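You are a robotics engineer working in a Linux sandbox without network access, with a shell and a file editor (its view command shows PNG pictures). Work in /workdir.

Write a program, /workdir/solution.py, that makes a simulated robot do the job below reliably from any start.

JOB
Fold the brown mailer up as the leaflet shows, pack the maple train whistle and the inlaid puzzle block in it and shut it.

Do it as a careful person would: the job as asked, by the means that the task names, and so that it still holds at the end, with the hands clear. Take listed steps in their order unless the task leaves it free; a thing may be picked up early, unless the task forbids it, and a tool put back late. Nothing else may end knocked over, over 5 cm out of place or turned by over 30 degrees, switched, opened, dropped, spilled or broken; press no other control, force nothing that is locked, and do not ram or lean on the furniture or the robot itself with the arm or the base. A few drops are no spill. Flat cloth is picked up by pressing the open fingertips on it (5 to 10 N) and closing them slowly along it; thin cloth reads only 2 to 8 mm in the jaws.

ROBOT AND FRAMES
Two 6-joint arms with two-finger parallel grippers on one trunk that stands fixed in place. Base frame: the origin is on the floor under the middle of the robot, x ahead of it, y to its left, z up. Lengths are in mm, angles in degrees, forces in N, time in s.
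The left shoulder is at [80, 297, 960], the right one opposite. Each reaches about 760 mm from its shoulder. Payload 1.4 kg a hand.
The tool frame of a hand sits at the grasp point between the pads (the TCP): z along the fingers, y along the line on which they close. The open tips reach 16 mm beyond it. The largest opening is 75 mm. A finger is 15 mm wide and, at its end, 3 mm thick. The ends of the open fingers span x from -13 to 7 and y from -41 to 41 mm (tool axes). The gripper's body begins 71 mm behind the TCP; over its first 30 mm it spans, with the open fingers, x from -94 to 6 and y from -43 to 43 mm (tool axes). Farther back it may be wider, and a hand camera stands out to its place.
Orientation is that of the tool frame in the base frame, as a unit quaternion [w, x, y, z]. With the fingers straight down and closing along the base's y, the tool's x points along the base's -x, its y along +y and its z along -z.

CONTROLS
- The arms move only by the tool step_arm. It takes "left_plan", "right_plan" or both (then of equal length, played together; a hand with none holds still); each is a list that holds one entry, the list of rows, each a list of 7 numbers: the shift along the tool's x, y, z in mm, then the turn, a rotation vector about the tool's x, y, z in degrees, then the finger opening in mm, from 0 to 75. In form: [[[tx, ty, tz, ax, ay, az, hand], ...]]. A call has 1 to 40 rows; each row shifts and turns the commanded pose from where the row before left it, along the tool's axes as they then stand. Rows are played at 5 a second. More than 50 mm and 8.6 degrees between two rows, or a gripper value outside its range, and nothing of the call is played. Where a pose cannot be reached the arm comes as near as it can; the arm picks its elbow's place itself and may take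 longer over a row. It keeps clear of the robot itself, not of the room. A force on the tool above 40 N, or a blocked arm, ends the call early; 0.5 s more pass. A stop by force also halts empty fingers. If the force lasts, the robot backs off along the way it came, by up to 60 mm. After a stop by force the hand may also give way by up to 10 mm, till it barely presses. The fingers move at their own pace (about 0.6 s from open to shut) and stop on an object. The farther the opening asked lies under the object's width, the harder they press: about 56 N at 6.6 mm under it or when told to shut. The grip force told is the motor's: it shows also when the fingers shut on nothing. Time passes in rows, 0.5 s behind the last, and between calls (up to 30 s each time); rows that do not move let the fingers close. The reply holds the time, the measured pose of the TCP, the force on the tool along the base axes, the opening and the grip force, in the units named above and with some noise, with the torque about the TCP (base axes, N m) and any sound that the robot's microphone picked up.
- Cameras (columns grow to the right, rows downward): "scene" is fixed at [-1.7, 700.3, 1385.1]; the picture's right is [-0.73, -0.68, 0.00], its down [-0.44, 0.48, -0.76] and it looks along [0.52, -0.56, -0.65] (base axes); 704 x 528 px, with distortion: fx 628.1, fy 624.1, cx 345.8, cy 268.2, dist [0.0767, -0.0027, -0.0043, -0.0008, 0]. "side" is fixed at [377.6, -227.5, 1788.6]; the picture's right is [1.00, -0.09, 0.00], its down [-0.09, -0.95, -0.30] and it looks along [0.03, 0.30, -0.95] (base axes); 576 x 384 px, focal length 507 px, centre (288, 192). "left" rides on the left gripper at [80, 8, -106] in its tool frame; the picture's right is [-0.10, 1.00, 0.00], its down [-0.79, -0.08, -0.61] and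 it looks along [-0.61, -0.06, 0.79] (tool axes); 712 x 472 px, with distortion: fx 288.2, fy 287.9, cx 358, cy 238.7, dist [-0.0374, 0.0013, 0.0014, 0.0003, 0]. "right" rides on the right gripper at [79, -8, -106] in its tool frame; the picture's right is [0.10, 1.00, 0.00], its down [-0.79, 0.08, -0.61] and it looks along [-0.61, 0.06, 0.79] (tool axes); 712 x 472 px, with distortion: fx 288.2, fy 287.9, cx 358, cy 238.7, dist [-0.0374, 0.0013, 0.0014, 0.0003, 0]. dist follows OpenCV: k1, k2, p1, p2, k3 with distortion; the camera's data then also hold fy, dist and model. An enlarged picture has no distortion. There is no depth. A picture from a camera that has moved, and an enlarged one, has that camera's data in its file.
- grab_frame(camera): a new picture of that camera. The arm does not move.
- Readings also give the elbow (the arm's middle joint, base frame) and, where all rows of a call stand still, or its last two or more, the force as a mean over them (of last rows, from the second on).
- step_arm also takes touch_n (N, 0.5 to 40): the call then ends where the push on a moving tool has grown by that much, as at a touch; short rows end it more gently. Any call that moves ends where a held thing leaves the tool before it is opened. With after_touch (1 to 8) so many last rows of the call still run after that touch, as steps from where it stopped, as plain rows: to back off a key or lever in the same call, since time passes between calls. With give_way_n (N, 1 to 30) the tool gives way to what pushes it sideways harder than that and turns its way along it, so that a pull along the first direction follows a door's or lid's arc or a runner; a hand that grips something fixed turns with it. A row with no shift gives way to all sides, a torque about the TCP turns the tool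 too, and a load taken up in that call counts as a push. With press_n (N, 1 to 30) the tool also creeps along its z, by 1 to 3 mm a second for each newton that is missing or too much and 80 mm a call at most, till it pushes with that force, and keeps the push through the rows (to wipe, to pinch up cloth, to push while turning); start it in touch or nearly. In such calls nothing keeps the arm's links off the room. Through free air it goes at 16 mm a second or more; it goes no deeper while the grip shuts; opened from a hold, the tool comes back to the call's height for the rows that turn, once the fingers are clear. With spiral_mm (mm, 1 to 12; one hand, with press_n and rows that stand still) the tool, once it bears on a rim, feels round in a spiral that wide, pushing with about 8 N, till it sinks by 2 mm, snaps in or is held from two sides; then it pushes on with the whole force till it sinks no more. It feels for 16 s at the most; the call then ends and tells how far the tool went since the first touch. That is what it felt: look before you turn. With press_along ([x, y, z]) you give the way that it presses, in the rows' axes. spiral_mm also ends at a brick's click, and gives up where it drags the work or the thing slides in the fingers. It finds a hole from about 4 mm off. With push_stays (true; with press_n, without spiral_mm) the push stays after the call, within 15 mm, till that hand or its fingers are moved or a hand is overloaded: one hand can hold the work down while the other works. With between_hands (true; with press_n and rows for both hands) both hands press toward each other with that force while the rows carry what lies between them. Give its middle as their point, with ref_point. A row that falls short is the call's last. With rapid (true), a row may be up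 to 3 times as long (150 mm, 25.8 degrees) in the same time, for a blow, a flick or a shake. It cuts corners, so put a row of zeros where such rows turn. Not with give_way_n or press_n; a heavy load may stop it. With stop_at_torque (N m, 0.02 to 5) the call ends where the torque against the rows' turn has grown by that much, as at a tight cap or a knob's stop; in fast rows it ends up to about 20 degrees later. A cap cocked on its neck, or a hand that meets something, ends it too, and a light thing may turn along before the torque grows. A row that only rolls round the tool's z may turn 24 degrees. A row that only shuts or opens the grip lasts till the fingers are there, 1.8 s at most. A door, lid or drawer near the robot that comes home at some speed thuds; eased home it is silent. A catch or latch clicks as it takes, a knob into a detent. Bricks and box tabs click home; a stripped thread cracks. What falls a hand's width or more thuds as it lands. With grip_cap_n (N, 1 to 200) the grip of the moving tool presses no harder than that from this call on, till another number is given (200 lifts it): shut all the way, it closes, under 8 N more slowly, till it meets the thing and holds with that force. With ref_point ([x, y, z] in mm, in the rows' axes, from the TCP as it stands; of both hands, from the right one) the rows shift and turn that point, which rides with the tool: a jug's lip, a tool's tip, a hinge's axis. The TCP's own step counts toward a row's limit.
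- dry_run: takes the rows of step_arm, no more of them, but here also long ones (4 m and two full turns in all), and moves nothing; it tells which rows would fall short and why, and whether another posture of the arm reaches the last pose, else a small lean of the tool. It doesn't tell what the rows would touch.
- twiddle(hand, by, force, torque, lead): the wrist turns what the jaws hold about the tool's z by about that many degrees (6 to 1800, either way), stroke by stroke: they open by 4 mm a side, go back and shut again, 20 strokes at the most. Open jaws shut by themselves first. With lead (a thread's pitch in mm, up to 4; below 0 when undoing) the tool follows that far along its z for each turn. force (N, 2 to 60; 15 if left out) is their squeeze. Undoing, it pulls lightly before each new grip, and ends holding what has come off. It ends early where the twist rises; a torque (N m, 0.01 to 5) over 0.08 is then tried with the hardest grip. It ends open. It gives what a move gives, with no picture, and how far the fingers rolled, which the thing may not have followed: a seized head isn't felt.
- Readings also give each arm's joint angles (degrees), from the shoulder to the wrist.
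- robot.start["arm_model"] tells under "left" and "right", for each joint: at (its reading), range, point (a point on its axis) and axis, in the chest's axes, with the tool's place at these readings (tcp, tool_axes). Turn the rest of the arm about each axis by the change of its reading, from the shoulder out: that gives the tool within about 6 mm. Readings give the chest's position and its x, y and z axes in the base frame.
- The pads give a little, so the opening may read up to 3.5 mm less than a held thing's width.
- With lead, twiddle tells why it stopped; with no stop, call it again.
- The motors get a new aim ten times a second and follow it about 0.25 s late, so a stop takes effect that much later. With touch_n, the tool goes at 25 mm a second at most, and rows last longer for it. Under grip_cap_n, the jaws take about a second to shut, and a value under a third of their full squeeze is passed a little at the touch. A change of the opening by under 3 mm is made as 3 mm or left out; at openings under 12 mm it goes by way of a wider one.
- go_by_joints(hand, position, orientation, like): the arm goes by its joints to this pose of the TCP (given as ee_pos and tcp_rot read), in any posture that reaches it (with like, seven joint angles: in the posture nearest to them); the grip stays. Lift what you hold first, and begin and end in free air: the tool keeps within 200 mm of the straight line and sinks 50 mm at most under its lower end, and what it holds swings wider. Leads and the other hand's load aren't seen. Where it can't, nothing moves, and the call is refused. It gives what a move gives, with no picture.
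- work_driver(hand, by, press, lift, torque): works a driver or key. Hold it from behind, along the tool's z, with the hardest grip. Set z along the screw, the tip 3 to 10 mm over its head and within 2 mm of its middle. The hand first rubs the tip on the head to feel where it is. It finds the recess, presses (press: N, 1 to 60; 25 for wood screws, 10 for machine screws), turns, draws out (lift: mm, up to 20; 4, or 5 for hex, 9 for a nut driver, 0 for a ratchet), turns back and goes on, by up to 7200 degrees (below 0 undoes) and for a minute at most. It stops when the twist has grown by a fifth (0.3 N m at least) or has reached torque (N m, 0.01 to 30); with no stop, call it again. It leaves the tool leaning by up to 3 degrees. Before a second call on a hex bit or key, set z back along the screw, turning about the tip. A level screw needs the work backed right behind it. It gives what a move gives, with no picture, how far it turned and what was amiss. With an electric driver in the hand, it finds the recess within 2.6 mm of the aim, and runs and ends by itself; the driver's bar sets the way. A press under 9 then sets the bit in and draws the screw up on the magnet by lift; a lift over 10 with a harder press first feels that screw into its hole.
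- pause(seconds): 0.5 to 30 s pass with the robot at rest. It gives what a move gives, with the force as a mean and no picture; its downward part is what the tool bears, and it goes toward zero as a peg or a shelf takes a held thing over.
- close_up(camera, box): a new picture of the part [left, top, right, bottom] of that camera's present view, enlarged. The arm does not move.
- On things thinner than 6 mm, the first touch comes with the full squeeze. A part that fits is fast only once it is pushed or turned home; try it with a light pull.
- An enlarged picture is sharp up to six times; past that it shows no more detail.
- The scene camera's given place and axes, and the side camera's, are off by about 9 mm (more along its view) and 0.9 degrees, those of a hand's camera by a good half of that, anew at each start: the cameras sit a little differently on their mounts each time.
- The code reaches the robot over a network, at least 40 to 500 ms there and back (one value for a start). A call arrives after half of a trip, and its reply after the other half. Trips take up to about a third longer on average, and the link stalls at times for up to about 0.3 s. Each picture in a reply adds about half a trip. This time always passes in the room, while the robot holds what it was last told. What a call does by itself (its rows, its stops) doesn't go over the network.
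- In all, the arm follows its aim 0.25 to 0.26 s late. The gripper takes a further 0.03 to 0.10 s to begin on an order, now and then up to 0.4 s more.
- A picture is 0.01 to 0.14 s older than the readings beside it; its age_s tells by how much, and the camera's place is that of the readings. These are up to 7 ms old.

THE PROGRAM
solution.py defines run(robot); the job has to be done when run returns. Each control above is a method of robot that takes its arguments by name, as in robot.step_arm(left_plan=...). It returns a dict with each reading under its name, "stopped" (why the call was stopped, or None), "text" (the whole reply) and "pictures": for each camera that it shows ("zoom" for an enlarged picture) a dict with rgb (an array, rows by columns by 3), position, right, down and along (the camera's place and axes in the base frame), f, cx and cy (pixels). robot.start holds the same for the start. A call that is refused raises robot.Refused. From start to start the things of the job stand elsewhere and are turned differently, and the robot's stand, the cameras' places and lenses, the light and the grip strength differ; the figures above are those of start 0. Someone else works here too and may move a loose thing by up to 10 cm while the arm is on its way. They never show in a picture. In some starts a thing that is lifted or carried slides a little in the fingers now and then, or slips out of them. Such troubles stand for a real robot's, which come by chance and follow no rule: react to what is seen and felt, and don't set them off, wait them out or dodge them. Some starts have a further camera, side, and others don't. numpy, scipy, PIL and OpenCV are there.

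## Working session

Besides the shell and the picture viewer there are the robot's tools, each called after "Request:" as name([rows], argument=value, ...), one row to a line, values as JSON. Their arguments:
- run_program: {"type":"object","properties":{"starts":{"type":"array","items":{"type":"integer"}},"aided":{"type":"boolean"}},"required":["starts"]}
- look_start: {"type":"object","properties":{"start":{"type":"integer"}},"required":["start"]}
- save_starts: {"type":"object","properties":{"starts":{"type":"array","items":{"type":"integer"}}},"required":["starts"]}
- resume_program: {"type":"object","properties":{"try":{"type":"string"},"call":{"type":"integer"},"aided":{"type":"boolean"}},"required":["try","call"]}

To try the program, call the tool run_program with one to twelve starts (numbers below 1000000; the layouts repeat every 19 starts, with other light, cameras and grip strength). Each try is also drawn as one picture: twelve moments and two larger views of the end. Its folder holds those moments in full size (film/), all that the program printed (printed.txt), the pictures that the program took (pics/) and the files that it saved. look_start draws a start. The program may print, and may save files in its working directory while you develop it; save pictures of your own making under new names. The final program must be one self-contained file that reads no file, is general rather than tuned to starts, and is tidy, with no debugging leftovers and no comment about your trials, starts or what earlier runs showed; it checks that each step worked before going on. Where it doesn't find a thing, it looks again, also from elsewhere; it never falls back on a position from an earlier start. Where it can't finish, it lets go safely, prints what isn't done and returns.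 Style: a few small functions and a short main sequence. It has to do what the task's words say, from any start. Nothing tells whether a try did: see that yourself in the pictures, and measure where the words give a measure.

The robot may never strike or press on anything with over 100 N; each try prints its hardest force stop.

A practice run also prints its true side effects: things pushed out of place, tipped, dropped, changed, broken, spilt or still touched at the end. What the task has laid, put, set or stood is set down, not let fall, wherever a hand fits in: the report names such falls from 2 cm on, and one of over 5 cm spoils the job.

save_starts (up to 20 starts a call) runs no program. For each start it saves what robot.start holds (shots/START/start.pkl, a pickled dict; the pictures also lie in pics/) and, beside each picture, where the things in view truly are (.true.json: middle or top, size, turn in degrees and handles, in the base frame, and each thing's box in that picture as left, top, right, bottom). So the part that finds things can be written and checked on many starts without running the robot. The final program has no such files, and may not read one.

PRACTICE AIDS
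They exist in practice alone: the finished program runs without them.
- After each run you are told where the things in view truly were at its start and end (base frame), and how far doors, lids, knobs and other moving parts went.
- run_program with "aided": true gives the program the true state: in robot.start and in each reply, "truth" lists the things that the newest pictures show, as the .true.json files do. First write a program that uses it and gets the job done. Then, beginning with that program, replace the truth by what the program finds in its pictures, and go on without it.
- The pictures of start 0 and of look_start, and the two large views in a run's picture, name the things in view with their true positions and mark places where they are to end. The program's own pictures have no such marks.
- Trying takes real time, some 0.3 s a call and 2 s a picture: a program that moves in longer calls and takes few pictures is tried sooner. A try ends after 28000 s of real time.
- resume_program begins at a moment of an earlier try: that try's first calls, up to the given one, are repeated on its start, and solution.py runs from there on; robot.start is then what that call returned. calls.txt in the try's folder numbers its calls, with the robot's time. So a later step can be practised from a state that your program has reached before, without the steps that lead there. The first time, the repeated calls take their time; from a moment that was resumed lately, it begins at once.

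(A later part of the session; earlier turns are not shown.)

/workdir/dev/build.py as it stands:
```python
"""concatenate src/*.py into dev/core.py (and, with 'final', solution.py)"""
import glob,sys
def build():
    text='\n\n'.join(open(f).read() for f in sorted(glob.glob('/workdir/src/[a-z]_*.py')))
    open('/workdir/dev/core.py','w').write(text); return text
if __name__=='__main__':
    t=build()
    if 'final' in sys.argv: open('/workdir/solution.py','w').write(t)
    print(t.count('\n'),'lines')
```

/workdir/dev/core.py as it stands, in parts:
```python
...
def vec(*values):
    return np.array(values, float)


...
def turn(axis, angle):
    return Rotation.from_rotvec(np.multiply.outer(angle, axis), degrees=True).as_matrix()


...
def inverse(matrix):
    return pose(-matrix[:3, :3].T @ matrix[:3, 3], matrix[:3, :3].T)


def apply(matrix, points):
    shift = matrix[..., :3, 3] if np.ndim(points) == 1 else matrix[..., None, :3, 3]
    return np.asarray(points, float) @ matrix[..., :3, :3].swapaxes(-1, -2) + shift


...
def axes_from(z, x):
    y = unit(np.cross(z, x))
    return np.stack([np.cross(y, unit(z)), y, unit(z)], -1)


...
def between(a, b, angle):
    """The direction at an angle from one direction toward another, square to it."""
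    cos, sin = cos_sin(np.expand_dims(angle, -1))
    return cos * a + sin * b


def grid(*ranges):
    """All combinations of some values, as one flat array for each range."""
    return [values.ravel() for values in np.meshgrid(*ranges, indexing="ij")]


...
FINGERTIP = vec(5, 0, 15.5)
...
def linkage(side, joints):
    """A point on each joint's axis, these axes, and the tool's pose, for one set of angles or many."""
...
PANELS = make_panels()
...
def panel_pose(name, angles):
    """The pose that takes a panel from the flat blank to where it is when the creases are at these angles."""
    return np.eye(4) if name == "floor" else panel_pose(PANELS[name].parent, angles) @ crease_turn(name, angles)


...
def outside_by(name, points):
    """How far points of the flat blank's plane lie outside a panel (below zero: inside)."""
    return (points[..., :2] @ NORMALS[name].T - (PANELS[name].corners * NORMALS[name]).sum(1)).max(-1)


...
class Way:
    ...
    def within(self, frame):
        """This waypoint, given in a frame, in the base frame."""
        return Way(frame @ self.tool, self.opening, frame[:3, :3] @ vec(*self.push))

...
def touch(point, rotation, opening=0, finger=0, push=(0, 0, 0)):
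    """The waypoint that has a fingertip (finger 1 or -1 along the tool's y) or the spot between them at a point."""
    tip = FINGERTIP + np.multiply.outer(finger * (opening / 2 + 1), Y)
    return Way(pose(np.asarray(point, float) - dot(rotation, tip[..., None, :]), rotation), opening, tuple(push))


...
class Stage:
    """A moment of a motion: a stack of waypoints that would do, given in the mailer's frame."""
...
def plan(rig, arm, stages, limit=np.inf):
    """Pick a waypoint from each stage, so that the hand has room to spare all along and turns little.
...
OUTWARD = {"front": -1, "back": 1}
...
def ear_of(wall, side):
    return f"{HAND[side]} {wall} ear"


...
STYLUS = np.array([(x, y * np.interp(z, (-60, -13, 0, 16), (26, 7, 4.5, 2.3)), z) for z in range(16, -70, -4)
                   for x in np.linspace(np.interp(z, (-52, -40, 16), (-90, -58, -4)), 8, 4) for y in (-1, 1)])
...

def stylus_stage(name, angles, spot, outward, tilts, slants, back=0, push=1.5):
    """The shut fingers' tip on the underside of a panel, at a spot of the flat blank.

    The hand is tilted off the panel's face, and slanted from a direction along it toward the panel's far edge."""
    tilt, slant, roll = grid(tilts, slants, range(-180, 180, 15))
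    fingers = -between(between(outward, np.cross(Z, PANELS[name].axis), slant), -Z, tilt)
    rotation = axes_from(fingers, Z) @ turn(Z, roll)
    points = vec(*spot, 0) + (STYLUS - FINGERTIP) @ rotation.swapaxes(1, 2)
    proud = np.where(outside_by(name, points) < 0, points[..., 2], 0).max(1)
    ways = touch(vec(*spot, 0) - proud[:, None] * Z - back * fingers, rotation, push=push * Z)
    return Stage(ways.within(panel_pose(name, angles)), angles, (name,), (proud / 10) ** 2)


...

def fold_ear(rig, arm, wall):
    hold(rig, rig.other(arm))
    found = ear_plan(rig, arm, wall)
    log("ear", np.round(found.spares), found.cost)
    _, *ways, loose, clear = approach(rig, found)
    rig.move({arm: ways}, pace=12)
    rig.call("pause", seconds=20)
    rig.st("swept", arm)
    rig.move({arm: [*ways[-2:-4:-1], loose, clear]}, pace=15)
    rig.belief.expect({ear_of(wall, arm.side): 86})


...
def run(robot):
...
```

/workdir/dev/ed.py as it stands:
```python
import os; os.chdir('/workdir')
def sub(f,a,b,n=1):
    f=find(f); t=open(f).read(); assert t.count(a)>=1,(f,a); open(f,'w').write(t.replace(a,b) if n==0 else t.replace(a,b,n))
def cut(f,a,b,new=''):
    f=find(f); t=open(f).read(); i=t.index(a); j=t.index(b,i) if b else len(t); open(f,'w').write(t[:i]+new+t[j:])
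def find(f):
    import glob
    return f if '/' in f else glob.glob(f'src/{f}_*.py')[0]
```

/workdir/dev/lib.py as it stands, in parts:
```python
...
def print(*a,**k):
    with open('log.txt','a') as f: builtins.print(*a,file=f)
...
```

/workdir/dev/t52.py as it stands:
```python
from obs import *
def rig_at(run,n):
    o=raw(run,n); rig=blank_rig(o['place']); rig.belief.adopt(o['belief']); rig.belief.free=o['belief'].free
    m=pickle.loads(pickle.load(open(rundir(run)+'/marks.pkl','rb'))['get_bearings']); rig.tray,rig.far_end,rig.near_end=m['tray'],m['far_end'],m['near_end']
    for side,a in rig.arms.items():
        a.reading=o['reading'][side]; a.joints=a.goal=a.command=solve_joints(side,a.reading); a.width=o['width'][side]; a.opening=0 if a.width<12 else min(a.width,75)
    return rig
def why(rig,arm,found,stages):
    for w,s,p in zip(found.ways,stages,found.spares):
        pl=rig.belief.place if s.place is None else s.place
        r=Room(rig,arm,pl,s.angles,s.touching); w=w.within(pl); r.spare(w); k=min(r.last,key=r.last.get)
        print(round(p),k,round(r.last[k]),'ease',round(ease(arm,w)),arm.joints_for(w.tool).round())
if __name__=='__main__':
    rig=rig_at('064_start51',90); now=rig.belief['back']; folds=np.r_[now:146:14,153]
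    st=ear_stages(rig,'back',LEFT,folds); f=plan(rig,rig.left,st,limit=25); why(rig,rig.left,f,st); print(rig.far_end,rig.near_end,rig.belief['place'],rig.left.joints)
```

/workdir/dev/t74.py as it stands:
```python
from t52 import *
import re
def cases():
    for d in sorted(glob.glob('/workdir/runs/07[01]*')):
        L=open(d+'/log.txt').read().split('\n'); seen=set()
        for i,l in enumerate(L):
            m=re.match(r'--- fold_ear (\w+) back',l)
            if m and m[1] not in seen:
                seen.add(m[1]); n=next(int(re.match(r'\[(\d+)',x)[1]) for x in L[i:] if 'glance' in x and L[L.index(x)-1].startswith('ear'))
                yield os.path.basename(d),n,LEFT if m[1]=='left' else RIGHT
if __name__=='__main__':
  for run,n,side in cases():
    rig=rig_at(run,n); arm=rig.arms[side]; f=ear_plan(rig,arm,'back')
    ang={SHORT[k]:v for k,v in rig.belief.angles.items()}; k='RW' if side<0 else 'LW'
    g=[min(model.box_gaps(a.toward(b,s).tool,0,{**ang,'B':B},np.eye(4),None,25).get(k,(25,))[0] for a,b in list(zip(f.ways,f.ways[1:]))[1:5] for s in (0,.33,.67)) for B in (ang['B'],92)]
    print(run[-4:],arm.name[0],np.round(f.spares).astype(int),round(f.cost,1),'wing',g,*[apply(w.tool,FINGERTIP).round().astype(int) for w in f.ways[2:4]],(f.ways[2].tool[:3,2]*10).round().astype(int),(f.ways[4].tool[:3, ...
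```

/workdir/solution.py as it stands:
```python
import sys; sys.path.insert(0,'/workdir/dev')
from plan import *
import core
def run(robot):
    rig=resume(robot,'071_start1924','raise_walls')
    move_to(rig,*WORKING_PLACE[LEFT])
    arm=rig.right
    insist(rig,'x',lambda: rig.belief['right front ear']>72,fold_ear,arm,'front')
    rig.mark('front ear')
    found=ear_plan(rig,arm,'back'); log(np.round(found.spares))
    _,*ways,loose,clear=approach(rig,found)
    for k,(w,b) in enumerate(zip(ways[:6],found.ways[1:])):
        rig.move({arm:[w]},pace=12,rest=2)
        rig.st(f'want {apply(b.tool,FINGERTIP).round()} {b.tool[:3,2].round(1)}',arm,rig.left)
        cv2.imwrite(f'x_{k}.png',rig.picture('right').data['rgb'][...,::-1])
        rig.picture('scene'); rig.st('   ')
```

```bash
cd /workdir/dev; python3 - <<'EOF'
from ed import *
cut('h','def stylus_stage','def fold_ear(','''def stylus_stage(name, angles, spot, outward, tilts, slants, back=0, push=1.5, strictness=0):
    """The shut fingers' tip on the underside of a panel, at a spot of the flat blank.

    The hand is tilted off the panel's face, and slanted from a direction along it toward the panel's far edge.
    The stricter, the less the fingers may touch the panel farther along that direction than their tip."""
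    tilt, slant, roll = grid(tilts, slants, range(-180, 180, 15))
    fingers = -between(between(outward, np.cross(Z, PANELS[name].axis), slant), -Z, tilt)
    rotation = axes_from(fingers, Z) @ turn(Z, roll)
    points = vec(*spot, 0) + (STYLUS - FINGERTIP) @ rotation.swapaxes(1, 2)
    heights = np.where(outside_by(name, points) < 0, points[..., 2], 0)
    proud = heights.max(1, keepdims=True)
    beyond = np.where(heights > proud - 1.5, (points - vec(*spot, 0)) @ outward, 0).max(1)
    ways = touch(vec(*spot, 0) - proud * Z - back * fingers, rotation, push=push * Z)
    return Stage(ways.within(panel_pose(name, angles)), angles, (name,), (proud[:, 0] / 10) ** 2 + strictness * (beyond / 10) ** 2)


def ear_plan(rig, arm, wall):
    """Sweep an ear in. A back ear is pushed low at first, or its wall would tip over and its edge catch on the side flap."""
    ear, angles = ear_of(wall, arm.side), rig.belief.angles

    def stage(bend, **more):
        low = np.clip((90 - bend) / 50, 0, 1) * (wall == "back")
        return stylus_stage(ear, {**angles, ear: bend}, (OUTWARD[wall] * (87 - 10 * low), arm.side * 135), OUTWARD[wall] * X,
                            (-30, -15, 0, 15, 30, 45), (-20, 0, 20, 35, 50, 65), strictness=low * ("push" not in more), **more)

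    start = angles[ear] - 18
    return plan(rig, arm, [stage(start, back=55, push=0), stage(start, push=0),
                           *map(stage, np.linspace(start + 25, 152, 8)), stage(75, push=0), stage(70, back=55, push=0)])


''')
sub('./t74.py',"    print(run[-4:]","""    hs=[]
    for w,bend in list(zip(f.ways[2:],np.linspace(rig.belief[ear_of('back',side)]+7,152,8)))[:4]:
        p=apply(inverse(panel_pose(ear_of('back',side),{**rig.belief.angles,ear_of('back',side):bend}))@w.tool,STYLUS); z=np.where(outside_by(ear_of('back',side),p)<0,p[:,2],-99); c=p[z>z.max()-1.5].mean(0); hs.append(f'{c[0]-59:.0f}/{abs(c[1])-95:.0f}')
    print(*hs,run[-4:]""")
sub('./t74.py',"*[apply(w.tool,FINGERTIP).round().astype(int) for w in f.ways[2:4]],","")
EOF
python3 build.py; python3 t74.py
```

```text
1993 lines
1901 r [ 5 -2  2 12 15 20 21 10  5  3 14 19] 12.3 wing [25, 25] [  77 -134   17] [  57 -135   20] [ 1  8 -6] [ 1  7 -7]
1901 l [ 4 -1  6 14 21 22 21 18 13  4 29 45] 19.0 wing [9.1, 25] [ 79 135  13] [ 58 135  21] [ 0 -7 -7] [ 2 -8 -5]
1902 r [17  1 12 12 10 10 27 18 10  3  7 11] 12.6 wing [25, 25] [  78 -134   16] [  56 -135   20] [ 1  9 -4] [ 0  9 -4]
1902 l [ 3 -3  7  8 15  9 11 22 18 10 23 10] 20.3 wing [3.7, 20.4] [ 76 135  14] [ 55 134  22] [ 0 -5 -8] [ 1 -7 -7]
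1903 r [20  7 12 10 17 23 22 13  9  5 16 21] 13.3 wing [25, 25] [  77 -133   17] [  56 -135   20] [ 1  8 -6] [ 1  7 -7]
1903 l [10  6  0 11 17  9 10 20 18 10 22 19] 14.2 wing [21.0, 25] [ 73 135  16] [ 54 134  22] [ 1 -7 -7] [ 1 -7 -7]
1906 r [20  0  4 13 15 21 20 14  6  7 18 23] 10.3 wing [25, 25] [  76 -134   17] [  56 -135   20] [ 1  8 -6] [ 2  7 -7]
1906 l [ 6  6 12 16 17 16 28 18 19  7 29 45] 12.0 wing [13.7, 25] [ 73 135  16] [ 54 134  22] [ 1 -9 -5] [ 3 -8 -5]
1907 r [14 -6  8 11 17 23 24  9  7  3  8 11] 26.4 wing [8.0, 25] [  80 -133   16] [  58 -135   20] [ 1  8 -6] [ 3  8 -5]
1907 l [-1 -4  7 -2  2 14 22 21 19 17 21 15] 34.3 wing [13.8, 18.7] [ 79 135  13] [ 63 137  19] [ 0 -6 -8] [ 1 -7 -7]
1908 r [ 9 -3 11 12  8 11 16 13  8  0 19 23] 14.7 wing [25, 25] [  76 -134   16] [  56 -135   21] [ 1  9 -4] [ 0  9 -4]
1908 l [ 3  2  6  6 14  9 10 20 18 11 16 20] 20.4 wing [16.5, 4.1] [ 76 135  15] [ 55 134  22] [ 0 -5 -8] [ 1 -7 -7]
1910 r [10 -3 12 10  8 18 25 18  8  7 18 24] 17.7 wing [15.1, 5.8] [  80 -133   16] [  57 -135   20] [ 1  6 -8] [ 0  6 -8]
1910 l [ 7  0  9  7 14  8 10 24 17  9 23 16] 18.5 wing [6.5, 21.7] [ 78 135  14] [ 56 134  21] [ 0 -6 -8] [ 1 -7 -7]
1913 r [-1 -2  1 11 15 21 21  9  6  3 14 19] 22.2 wing [12.4, -1.4] [  77 -134   16] [  57 -135   20] [ 1  8 -6] [ 1  7 -7]
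1913 l [ 0  2  3  2  3 17 13 20 16 13 21 20] 16.6 wing [12.7, 25] [ 76 135  14] [ 56 134  22] [-3 -6 -8] [-3 -7 -7]
1916 r [16  4  3 12 16 21 21 15  9  7 20 25] 11.7 wing [25, 25] [  75 -134   17] [  55 -135   20] [ 1  8 -6] [ 2  7 -7]
1916 l [ 9  3  8 16 17 18 28 19 22  8 30 48] 14.1 wing [12.8, 25] [ 73 136  16] [ 54 134  22] [ 2 -9 -5] [ 3 -8 -5]
1917 r [11 -6  3  4  9 16 23 14  7  6 17 22] 32.4 wing [0.5, -1.4] [  80 -134   15] [  57 -135   20] [ 0  6 -8] [ 0  6 -8]
1917 l [ 4  2  9 16 21 20 19 14 16  7 24 42] 16.6 wing [8.4, 25] [ 75 135  16] [ 55 134  22] [ 2 -9 -5] [ 3 -8 -5]
1918 r [20 -6  9 11 17 23 24 11 10  4 15 20] 25.7 wing [7.0, 25] [  80 -133   16] [  58 -135   20] [ 1  8 -6] [ 3  8 -5]
1918 l [ 9 -3  2 -2  3 17 12 19  9  5 21 20] 30.3 wing [8.9, 14.8] [ 76 135  15] [ 56 134  22] [-3 -3 -9] [-1 -6 -8]
1919 r [10  4 12  9 17 23 23 17 10  5 16 21] 13.5 wing [25, 25] [  76 -134   17] [  55 -135   20] [ 1  8 -6] [ 2  7 -7]
1919 l [10  3  0 11 17 24 22 22 17 10 21 14] 14.3 wing [20.7, 25] [ 73 135  16] [ 54 134  22] [ 1 -7 -7] [ 2 -7 -7]
1924 r [27  8  6 11  8  8 27 15  9  6 17 22] 10.6 wing [25, 25] [  73 -134   17] [  57 -135   20] [-2  9 -4] [ 0  9 -4]
1931 r [14  5  1 11  9  9 27 15  9  6 17 23] 11.2 wing [25, 25] [  73 -134   17] [  57 -135   20] [-2  9 -4] [ 0  9 -4]
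1931 l [ 6  6 12 16 17 16 27 17 18  9 28 44] 11.9 wing [12.7, 25] [ 74 135  16] [ 54 134  22] [ 1 -9 -5] [ 3 -8 -5]Traceback (most recent call last):
  File "<stdin>", line 33, in <module>
  File "/workdir/dev/ed.py", line 3, in sub
    f=find(f); t=open(f).read(); assert t.count(a)>=1,(f,a); open(f,'w').write(t.replace(a,b) if n==0 else t.replace(a,b,n))
                 ~~~~^^^
FileNotFoundError: [Errno 2] No such file or directory: './t74.py'
```

```bash
cd /workdir/dev; cat > t75.py <<'EOF'
from obs import *
import re
tot=0
for d in sorted(glob.glob('/workdir/runs/068*')+glob.glob('/workdir/runs/07[01]*')):
    rows=[]
    for l in open(d+'/trace.txt'):
        g=re.search(r'^(\d+) (\[.*?\]) (\w) goal \[(.*?)\] cmd \[(.*?)\] got \[(.*?)\].* F \[(.*?)\]',l)
        rows.append((int(g[1]),g[2],g[3],*(np.array(g[k].split(),float) for k in (4,5,6,7))))
    run=0
    for i,r in enumerate(rows):
        run=run+1 if 'settle' in r[1] else 0
        tot+=run==1
        if run==4:
            side=1 if r[2]=='l' else -1
            err=lambda r:np.linalg.norm(apply(linkage(side,r[3])[2],FINGERTIP)-apply(linkage(side,r[3]+r[5])[2],FINGERTIP))
            if err(r)>2.5: print(d[-4:],r[0],rows[i+1][1],r[2],'err',*[f'{err(x):.0f}' for x in rows[i-4:i+1]],'goal',r[3].round(),'cmd',r[4],'got',r[5],'F',r[6])
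print(tot)
EOF
python3 t75.py | cut -c1-220
```

```text
1900 467 ['pack', 'pick_up'] r err 6 2 2 3 3 goal [ 28.  60.  51.  68.  82. -98.] cmd [-0.2  0.9 -1.2  0.5 -0.3  0.2] got [-0.  -0.   0.6 -0.2 -0.1 -0.2] F [-3. -1.  0.]
1900 569 ['bend', 'pinch'] r err 4 2 2 4 3 goal [ 17.  33.  92.  35.  33. -67.] cmd [-0.1  0.5 -0.3 -0.1 -0.2  0.5] got [-0.   0.2  0.3 -0.2 -0.1  0.5] F [ 3.  1. -1.]
1904 410 ['take_hold', 'pinch'] r err 6 5 1 3 4 goal [ 58.  39. 103. -12.  67. -33.] cmd [-0.1 -0.2  0.5  0.2  0.2  0.1] got [ 0.1  0.   0.3  0.3  0.  -0. ] F [-0. -0. -1.]
1904 458 ['take_hold', 'pinch'] r err 7 3 2 1 3 goal [ 58.  36. 109. -15.  67. -36.] cmd [ 0.1 -0.5  1.2 -0.4  0.3 -0.1] got [ 0.1  0.1  0.3 -0.2  0.1  0.1] F [1. 1. 0.]
1904 580 ['pack', 'pick_up'] r err 4 2 2 4 3 goal [18. 38. 91. 38. 96. 24.] cmd [-0.5 -1.6  1.8 -0.7  0.3 -0.1] got [-0.   0.3  0.1 -0.   0.2  0.1] F [ 2.  2. -1.]
1904 586 ['pack', 'pick_up'] r err 10 2 1 4 3 goal [18. 40. 93. 34. 96. 24.] cmd [-0.4 -0.3  1.1 -0.7 -0.2 -0.1] got [-0.1  0.2  0.2 -0.1 -0.2 -0.2] F [-2. -1. -0.]
1904 617 ['pack', 'pick_up'] r err 8 7 6 2 3 goal [24. 60. 50. 65. 92. 38.] cmd [-0.3 -2.4  2.8 -1.7 -0.2  0. ] got [ 0.1  0.3 -0.8  0.2  0.1  0.2] F [ 8.  3. -0.]
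1904 632 ['pack', 'set_down'] r err 4 2 10 3 3 goal [ 52.  60.  42.  65.  82. -11.] cmd [-0.1 -2.3  3.  -1.4  0.2  0.3] got [-0.   0.5 -0.4  0.5 -0.   0.1] F [-1. -1. -2.]
1904 689 ['steadied', 'pinch'] r err 5 4 2 3 4 goal [ 18.  30. 110.  -2.  27. -52.] cmd [-0.6 -0.9  1.8 -0.6 -0.8 -0.5] got [-0.1  0.2  0.6 -0.5 -0.1  0.1] F [-1.  0. -1.]
1905 59 ['lift_ear', 'pry'] l err 6 3 3 3 3 goal [ 11.  63.  56.  56.  85. -31.] cmd [ 0.4  0.6  0.1 -0.2 -0.1 -0.4] got [-0.   0.3 -0.  -0.  -0.1  0. ] F [-2.  0.  1.]
1905 78 ['drag', 'pinch'] l err 10 5 2 8 5 goal [ -3.  72.  41.  68.  55. -41.] cmd [ 0.2 -0.8  1.1 -0.9 -0.2  0.5] got [ 0.   0.   1.2 -0.7 -0.2  0.3] F [ 2. -0. -0.]
1905 432 ['fold_side', 'latch'] r err 6 3 4 4 3 goal [ 54.  44.  92.  12. 107.  28.] cmd [ 0.1  0.1 -0.5  1.3  1.6 -0.8] got [ 0.1 -0.2  0.  -0.3 -0.1  0.1] F [ 1.  3. -2.]
1905 531 ['pack', 'set_down'] r err 5 8 2 4 6 goal [ 49.  61.  42.  74.  81. -19.] cmd [ 0.6  2.2 -2.8  1.6  0.5  0.6] got [-0.   0.5  0.4 -0.1  0.1  0.4] F [-2. -3. -2.]
1905 682 ['close_lid', 'roll'] l err 6 8 6 6 4 goal [ 22.  48.  35.  86.  61. -68.] cmd [ 0.4 -0.6  0.8  0.6  0.5 -0.4] got [-0.  -0.   0.8 -0.8 -0.1 -0.2] F [-7.  1. -4.]
1905 708 ['close_lid', 'roll'] l err 7 4 6 9 12 goal [ 22.  48.  36.  86.  61. -69.] cmd [ 0.4 -0.7  2.3 -0.  -0.1 -0.5] got [-0.   0.7  1.1  0.3 -0.1 -0.1] F [4. 0. 1.]
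1905 729 ['close_lid', 'back_up'] r err 7 5 6 6 5 goal [20. 63. 70. 26. 26. 20.] cmd [ 0.4  1.  -0.6  0.1  0.9 -0.1] got [ 0.  -0.2 -0.6  0.2  0.1 -0.3] F [-1. -0.  1.]
1909 428 ['fold_side', 'roll_side'] r err 3 3 3 3 3 goal [13. 64. 68. 46. 40. -2.] cmd [ 0.3  0.1  0.1 -0.6  0.1  1. ] got [ 0.  -0.4  0.2 -0.5 -0.   0.5] F [-1. -1.  1.]
1909 515 ['pack', 'pick_up'] r err 1 6 5 3 3 goal [ 10.  59.  58.  65.  81. -84.] cmd [ 0.2  0.1 -0.6  0.3  0.2  0. ] got [-0.   0.4 -0.1  0.1 -0.   0. ] F [-1. -1. -0.]
1909 655 ['flatten', 'roll'] r err 6 5 2 3 4 goal [  9.  43.  96.  16.  12. -63.] cmd [ 0.4  0.   0.3 -0.9 -0.1  0.7] got [-0.   0.3  0.1  0.8 -0.1 -0.6] F [-1. -0. -0.]
1909 681 ['close_lid', 'roll'] l err 4 1 1 3 3 goal [ 23.  36.  56.  73.  62. -61.] cmd [ 0.1 -0.2  0.6 -0.4  0.4  0. ] got [ 0.   0.2  0.3 -0.6 -0.  -0.1] F [ 1. -0.  0.]
1909 702 ['close_lid', 'back_up'] r err 9 2 2 7 7 goal [18. 78. 41. 53. 26. 16.] cmd [ 0.4 -0.3  0.6 -1.4  0.6  1.1] got [ 0.  -0.3  2.  -2.   0.4  1. ] F [0. 0. 0.]
1911 461 ['pack', 'set_down'] r err 3 2 2 2 3 goal [ 49.  56.  52.  68.  79. -14.] cmd [-0.4  1.7 -2.4  1.4 -0.4 -0.1] got [-0.   0.7 -0.5  0.4 -0.1  0. ] F [-3. -2. -1.]
1912 98 ['fold_by_ear', 'pinch'] l err 8 8 8 9 9 goal [-22.  72.  53.  85.  69. -15.] cmd [0.2 0.8 0.  2.3 0.1 0. ] got [-0.   0.   0.1 -2.2 -0.  -0.1] F [ 1. -1. -1.]
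1912 384 ['take_hold', 'pinch'] r err 4 2 1 2 3 goal [ 53.  36. 110. -12.  66. -31.] cmd [ 0.   0.6 -0.9  0.5  0.  -0.2] got [ 0.   0.2 -0.4 -0.1 -0.2  0. ] F [-0. -2.  1.]
1912 411 ['insist', 'fold_ear'] l err 17 10 8 7 3 goal [-18.  68.  44.  83.  71.  49.] cmd [-0.5 -1.8  2.7  3.2 -0.3 -0.4] got [-0.  -0.2  0.4 -1.  -0.1 -0.1] F [ 7.  2. -2.]
1912 473 ['take_hold', 'pinch'] l err 3 2 2 1 3 goal [  -8.   13.  133.   37.   51. -104.] cmd [-0.8  0.1  0.5 -0.2 -0.4 -0.6] got [-0.3 -0.1 -0.   0.9  0.1 -0.6] F [-2. -1. -0.]
1914 436 ['fold_side', 'roll_side'] r err 3 2 2 2 3 goal [13. 61. 73. 41. 38.  0.] cmd [ 0.2 -0.1 -1.   1.   0.1 -0.6] got [ 0.1 -0.2 -0.4  0.5 -0.  -0.2] F [-4. -1.  0.]
1914 501 ['pack', 'set_down'] r err 4 4 2 2 3 goal [ 52.  51.  63.  53. 106. -14.] cmd [ 0.1 -0.2 -0.  -0.2  0.3 -0.2] got [-0.  -0.2 -0.3  0.1 -0.1  0.1] F [-2. -2. -0.]
1914 603 ['flatten', 'roll'] l err 4 3 2 3 3 goal [-14.  59.  82.  75.  23.  55.] cmd [-0.6 -0.4 -0.7  1.4  0.1 -0.7] got [-0.   0.4  0.2  0.2 -0.1 -0.1] F [-0. -0. -1.]
1915 82 ['fold_by_ear', 'pinch'] l err 5 2 2 1 4 goal [-32.  65.  73.  74.  39. -28.] cmd [ 0.2 -0.5 -0.1 -0.1 -0.2  0.4] got [ 0.  -0.2 -0.6  0.3 -0.1 -0. ] F [-1. -1. -0.]
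1915 145 ['drag', 'pinch'] r err 2 3 4 4 4 goal [ 25.  71.  37.  61.  13. -77.] cmd [-0.1 -0.4  0.6 -0.5 -0.2  0.2] got [ 0.  -0.2 -0.4  0.4 -0.2  0. ] F [-2.  0.  1.]
1915 261 ['insist', 'fold_ear'] r err 5 2 3 4 3 goal [21. 73. 47. 39. 34. 18.] cmd [-0.  -2.   2.5 -1.3 -0.1 -0.3] got [ 0.1 -0.7  2.  -1.6 -0.   0.1] F [ 4.  0. -2.]
1901 359 ['fold_side', 'latch'] l err 8 6 6 4 3 goal [  0.  15. 143.  -9.  90.   1.] cmd [ 0.  -1.4 -0.  -1.8 -0.1  0.2] got [-0.  -0.   0.   0.6  0.1 -0.1] F [ 0.  0. -4.]
1901 667 ['close_lid', 'roll'] l err 3 2 1 2 3 goal [ 22.  38.  52.  78.  60. -65.] cmd [ 0.2 -0.8  2.2 -1.2  0.1  0.1] got [ 0.   0.2  0.3 -0.1 -0.1  0. ] F [2. 1. 2.]
1902 139 ['drag', 'pinch'] r err 6 4 2 2 3 goal [ 27.  80.  46. -33.   3.   7.] cmd [ 0.2  0.7 -0.  -0.8  0.   0.9] got [ 0.   0.1 -0.1  1.7  0.2 -1.3] F [-3. -0.  1.]
1902 591 ['flatten', 'roll'] r err 2 3 3 3 3 goal [  9.  48.  87.  34.   9. -66.] cmd [ 0.2 -1.   1.3 -2.4 -0.3  2. ] got [ 0.1  0.  -0.3 -0.4 -0.3  0.4] F [ 4. -0.  0.]
1902 617 ['close_lid', 'roll'] l err 6 7 6 4 5 goal [ 22.  49.  34.  87.  64. -60.] cmd [-0.7  1.3 -1.4  0.   0.6 -0. ] got [-0.1 -0.2  0.1 -1.  -0.3 -0.2] F [ 2. -1.  2.]
1903 435 ['drag', 'pinch'] r err 5 3 1 3 3 goal [ 12.  11. 156. -55.  39. -21.] cmd [ 0.1  0.1  0.4 -0.2 -0.4 -0.1] got [-0.1  0.4  0.2 -0.2 -0.3  0. ] F [-1. -0.  0.]
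1903 493 ['pack', 'pick_up'] r err 4 4 4 5 4 goal [18. 63. 52. 62. 92. -9.] cmd [ 0.   0.1 -0.   0.1 -0.1 -0.2] got [-0.   0.3  0.3  0.  -0.  -0.1] F [-2. -0. -1.]
1903 553 ['bend', 'pinch'] l err 4 3 2 3 3 goal [  -9.   38.   83.   77.   32. -109.] cmd [-0.2  0.5 -0.3  0.4 -0.2 -0.4] got [-0.   0.5 -0.2 -0.   0.  -0.3] F [-0.  0. -0.]
1906 78 ['fold_by_ear', 'pinch'] l err 11 9 11 12 14 goal [-21.  73.  52.  85.  66. -19.] cmd [ 0.1  0.4 -0.9  1.7 -0.3 -0.2] got [ 0.  -0.4 -0.3 -2.9  0.1 -0. ] F [-2. -1.  0.]
1906 408 ['drag', 'pinch'] r err 8 4 4 4 3 goal [ 24.  61.  55.  49.  15. -76.] cmd [ 0.5 -0.9  1.  -0.2 -0.1  0. ] got [-0.   0.2  0.4 -0.8 -0.2  0.4] F [ 2.  0. -0.]
1906 462 ['pack', 'pick_up'] r err 9 8 3 3 3 goal [   0.   63.   45.   59.   88. -103.] cmd [ 0.4 -2.1  2.6 -1.3 -0.  -0. ] got [ 0.   0.3 -0.   0.   0.   0. ] F [-0. -0. -0.]
1906 573 ['bend', 'pinch'] r err 7 2 3 2 3 goal [ 12.  37.  85.  50.  30. -77.] cmd [ 0.2 -0.2  1.5 -1.1 -0.4  0.6] got [ 0.   0.2  0.4 -0.5 -0.3  0.3] F [ 1. -0.  0.]
1907 44 ['lift_ear', 'pry'] l err 4 3 3 4 5 goal [  9.  29. 122.  26.  87.  12.] cmd [-1.  -1.7  1.6 -1.4 -0.1  0.6] got [ 0.   0.5  0.3 -0.2  0.  -0. ] F [-1.  0. -1.]
1907 176 ['lift_ear', 'pry'] l err 6 4 5 2 3 goal [ -3.  33. 114.  32.  85. -19.] cmd [-1.2 -2.2  1.8 -1.5 -0.2  0.3] got [-0.1 -0.3  0.7 -0.3 -0.2 -0.2] F [ 1. -0. -1.]
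1907 384 ['fold_side', 'roll_side'] r err 5 3 1 3 3 goal [13. 52. 94. 14. 40. 15.] cmd [ 0.5 -0.  -0.4 -0.1 -0.2  0.2] got [ 0.  -0.3 -0.   0.1 -0.1  0.1] F [ 0.  0. -1.]
1907 655 ['close_lid', 'roll'] l err 4 2 2 3 4 goal [ 22.  44.  43.  86.  61. -63.] cmd [ 0.1  0.6 -1.6  1.2 -0.3 -0. ] got [ 0.1  0.3  0.2  0.3 -0.4 -0.2] F [-6.  2. -3.]
1907 676 ['close_lid', 'back_up'] r err 14 4 1 7 7 goal [ 22.  60.  61.  47.  34. -19.] cmd [ 1.5 -0.6  1.5 -1.2 -0.   0.5] got [ 0.1  0.4  0.5 -0.1  0.2 -0.1] F [ 1. -0. -0.]
1908 311 ['insist', 'fold_ear'] l err 2 5 3 3 3 goal [-26.  70.  39.  79.  65.  19.] cmd [ 0.2  0.5 -0.4  0.3  0.   0.3] got [ 0.1  0.4 -0.   0.  -0.   0. ] F [ 2.  2. -1.]
1908 448 ['pack', 'set_down'] r err 5 2 4 5 3 goal [ 54.  58.  50.  58. 107.  -8.] cmd [-0.2  1.8 -2.8  1.3  0.5 -0.3] got [ 0.   0.3 -0.   0.3 -0.1  0.2] F [-2. -3. -1.]
1908 581 ['bend', 'pinch'] r err 8 3 4 3 4 goal [ 32.  43.  54.  55.  45. -47.] cmd [ 0.7  2.5 -3.   1.8 -0.1  0.2] got [-0.   0.5 -0.4  1.1 -0.2 -0.2] F [ 2. -0. -0.]
1908 645 ['close_lid', 'back_up'] r err 7 4 5 7 8 goal [26. 74. 50. 28. 26. 37.] cmd [ 0.5  2.4 -2.8  2.5  0.5 -0.4] got [ 0.   0.8 -0.3  1.4  0.2 -0.4] F [-3. -2.  1.]
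1910 396 ['drag', 'pinch'] r err 3 2 5 4 3 goal [ 24.  64.  50.  55.  14. -79.] cmd [ 0.4  0.9 -0.8 -0.8 -0.1  1.1] got [ 0.  -0.1 -0.4  0.3 -0.1 -0.4] F [-1. -1.  0.]
1910 416 ['pack', 'pick_up'] r err 6 3 2 2 4 goal [  25.   63.   46.   72.   89. -107.] cmd [ 0.2  1.7 -2.3  1.3  0.1  0.2] got [ 0.   0.2  0.4 -0.3  0.  -0.1] F [1. 1. 0.]
1910 462 ['pack', 'set_down'] r err 7 1 4 4 5 goal [ 48.  60.  44.  75.  80. -14.] cmd [ 0.3  2.7 -3.2  2.2 -0.6  0. ] got [ 0.1  0.7 -0.3  0.7 -0.1 -0. ] F [-1. -2.  0.]
1910 636 ['close_lid', 'back_up'] r err 5 3 2 8 7 goal [19. 77. 42. 54. 24. 13.] cmd [ 0.6 -0.  -0.4 -0.1  0.4  0.8] got [ 0.  -0.   1.6 -1.5  0.2  0.8] F [ 4. -0. -1.]
1913 77 ['fold_by_ear', 'pinch'] l err 18 16 13 13 13 goal [-16.  71.  57.  85.  78. -27.] cmd [ 0.4  0.8  1.   2.3 -0.3  0.1] got [-0.1 -0.6  0.3 -3.1 -0.1 -0.2] F [-3. -1.  2.]
1913 435 ['pack', 'pick_up'] r err 5 3 3 2 6 goal [ 17.  42.  82.  43.  86. -28.] cmd [ 0.3  0.2  0.3 -0.3 -0.1  0.5] got [-0.   0.6  0.2 -0.  -0.1  0.1] F [-1. -0. -0.]
1913 471 ['pack', 'pick_up'] r err 2 4 6 3 3 goal [29. 49. 77. 50. 91. -9.] cmd [ 0.2 -1.   0.2 -0.1 -0.3  0.6] got [ 0.1  0.2  0.2 -0.1  0.  -0. ] F [ 2.  0. -1.]
1913 585 ['bend', 'pinch'] r err 6 2 2 7 3 goal [ 33.  46.  42.  68.  55. -55.] cmd [ 0.3  0.3 -0.5  0.1  0.3  0.4] got [ 0.   0.6 -1.5  0.8 -0.2 -0.3] F [1. 1. 2.]
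1916 424 ['drag', 'pinch'] r err 3 5 5 3 4 goal [ 24.  68.  42.  59.  13. -82.] cmd [ 0.5  0.3 -1.  -0.5  0.1  0.8] got [-0.   0.3  0.4 -0.7 -0.3  0.1] F [ 2.  0. -1.]
1916 444 ['pack', 'pick_up'] r err 4 1 2 2 3 goal [ 10.   5. 138.  34.  79. -76.] cmd [ 0.7  0.  -0.1 -0.2  0.3  1.1] got [ 0.1  0.3  0.2 -0.2 -0.   0.4] F [ 1. -0. -1.]
1916 592 ['bend', 'pinch'] r err 8 5 2 6 4 goal [ 27.  41.  52.  70.  52. -63.] cmd [ 0.6  0.3 -0.2 -0.3  0.1  0.7] got [-0.   0.9 -0.7  0.8 -0.2 -0.1] F [-1. -1. -2.]
1917 130 ['fold_by_ear', 'pinch'] l err 2 1 1 2 3 goal [-30.  70.  55.  81.  58. -21.] cmd [-0.4  0.8 -1.4  1.2  0.1  0.2] got [-0.1 -0.3 -0.3  0.3  0.1  0.1] F [-2. -1.  1.]
1917 320 ['insist', 'fold_ear'] l err 8 3 2 3 3 goal [-20.  64.  50.  67.  60.  28.] cmd [-0.6  0.4 -1.5  0.7 -0.6 -0.1] got [-0.2 -0.2 -0.1 -0.2 -0.3 -0.1] F [ 1. -1.  1.]
1917 406 ['fold_side', 'roll_side'] r err 5 4 4 3 3 goal [15. 64. 66. 42. 42.  6.] cmd [ 0.2  0.8 -0.9  0.6 -0.3 -0.1] got [ 0.   0.3  0.1 -0.3  0.1  0.1] F [0. 0. 1.]
1917 440 ['drag', 'pinch'] r err 2 2 3 4 9 goal [ 24.  72.  40.  54.  12. -72.] cmd [ 0.1  2.1 -2.8  1.8 -0.5 -0.2] got [ 0.   0.6  0.9 -0.9 -0.1  0.5] F [-2. -1. -1.]
1917 464 ['pack', 'pick_up'] r err 3 3 4 4 5 goal [14. 51. 75. 49. 99. 45.] cmd [-0.1 -0.1 -0.6  0.6  0.2  0.4] got [-0.   0.2  0.6 -0.2  0.1  0.2] F [ 1.  0. -1.]
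1917 498 ['pack', 'pick_up'] r err 4 2 2 3 4 goal [19. 65. 46. 59. 96. 55.] cmd [-0.1  1.2 -1.5  0.9 -0.2  0.1] got [-0.1  0.   0.9 -0.9 -0.   0. ] F [2. 2. 0.]
1917 632 ['flatten', 'roll'] r err 4 3 1 1 4 goal [ 10.  44.  94.  17.  13. -60.] cmd [ 0.3  1.4 -2.6  2.4 -0.4 -0.5] got [-0.   0.  -0.7  0.5 -0.1  0.1] F [-2.  0.  2.]
1917 678 ['close_lid', 'back_up'] r err 7 1 2 2 3 goal [ 19.  78.  36.  56.  27. -10.] cmd [ 0.2  2.5 -3.2  2.3  0.6  0. ] got [ 0.  -0.1  0.8 -0.3  0.   0.2] F [-4. -2.  1.]
1918 236 ['insist', 'fold_ear'] r err 3 2 4 3 4 goal [ 22.  58.  75.  26.  53. 103.] cmd [ 0.5 -0.4 -0.4  0.4  0.1 -0.2] got [ 0.  -0.3 -0.5  0.7  0.1 -0.2] F [ 0. -0.  1.]
1918 302 ['set_ear', 'pinch'] l err 1 1 2 2 3 goal [  4.  14. 129.   6.  93.   3.] cmd [-0.1 -0.3 -0.2  0.3 -0.1 -0.5] got [-0.  -0.   0.4 -0.1 -0.1 -0.1] F [-0. -1. -1.]
1918 361 ['fold_side', 'roll_side'] r err 2 2 2 6 6 goal [13. 52. 93. 13. 42. 15.] cmd [ 0.3  0.2 -0.5  0.4 -0.1 -0.2] got [ 0.1 -0.4 -0.4 -0.1  0.1 -0. ] F [ 1. -0. -0.]
1918 397 ['drag', 'pinch'] r err 5 3 4 5 5 goal [ 24.  61.  56.  49.  17. -74.] cmd [ 0.3 -0.4  0.4 -0.9 -0.4  0.3] got [ 0.   0.3  0.6 -1.2 -0.1  0.4] F [ 2. -1. -0.]
1919 79 ['fold_by_ear', 'pinch'] l err 3 2 2 4 3 goal [-30.  65.  64.  80.  60. -37.] cmd [-0.   0.5 -0.3 -0.2 -0.1 -0.1] got [-0.  -0.1 -0.6  0.2 -0.1 -0.1] F [-3. -2.  1.]
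1919 426 ['fold_side', 'latch'] r err 7 5 4 6 6 goal [ 57.  56.  69.  27. 109.  32.] cmd [ 0.5 -0.6  0.6 -0.1  0.4  0.6] got [ 0.1 -0.4 -0.2 -0.1  0.2  0.4] F [-0. -2. -0.]
1919 452 ['drag', 'pinch'] r err 9 2 4 4 11 goal [ 30.  60.  58.  28.  19. -60.] cmd [ 0.3 -1.3  2.7 -2.3 -0.6  1. ] got [ 0.   0.4  1.8 -2.4 -0.1  1.2] F [ 4.  2. -1.]
1924 59 ['drag', 'pinch'] l err 3 2 2 3 3 goal [ -3.  74.  37.  70.  55. -41.] cmd [ 0.1 -0.6  0.5 -0.1 -0.5 -0.3] got [ 0.  -0.3 -0.1  0.1  0.  -0.2] F [ 2. -0. -0.]
1924 295 ['insist', 'fold_ear'] r err 5 2 3 1 4 goal [ 28.  71.  37.  61.  39. -93.] cmd [-0.1  1.7 -3.   1.6 -0.3 -0. ] got [ 0.   0.3  0.2 -0.3 -0.  -0. ] F [-3. -1.  0.]
1931 77 ['fold_by_ear', 'pinch'] l err 18 13 13 13 14 goal [-22.  74.  50.  86.  70. -15.] cmd [ 0.3  2.4 -1.2  1.2  0.1 -1. ] got [-0.  -0.7  0.6 -3.6  0.1  1.1] F [-21.  -7.  13.]
1931 245 ['insist', 'fold_ear'] r err 4 3 2 1 3 goal [20. 72. 50. 36. 38. 20.] cmd [ 0.  -1.9  2.6 -2.2  0.4  0.3] got [ 0.  -0.6  1.7 -1.3  0.1  0.2] F [ 4.  1. -1.]
1931 702 ['close_lid', 'back_up'] r err 7 1 7 5 5 goal [20. 75. 47. 47. 26. 16.] cmd [ 0.3 -2.1  2.7 -1.9  0.4  0.6] got [ 0.   0.4  0.3 -0.2  0.1  0.1] F [-1. -1. -1.]
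801
```

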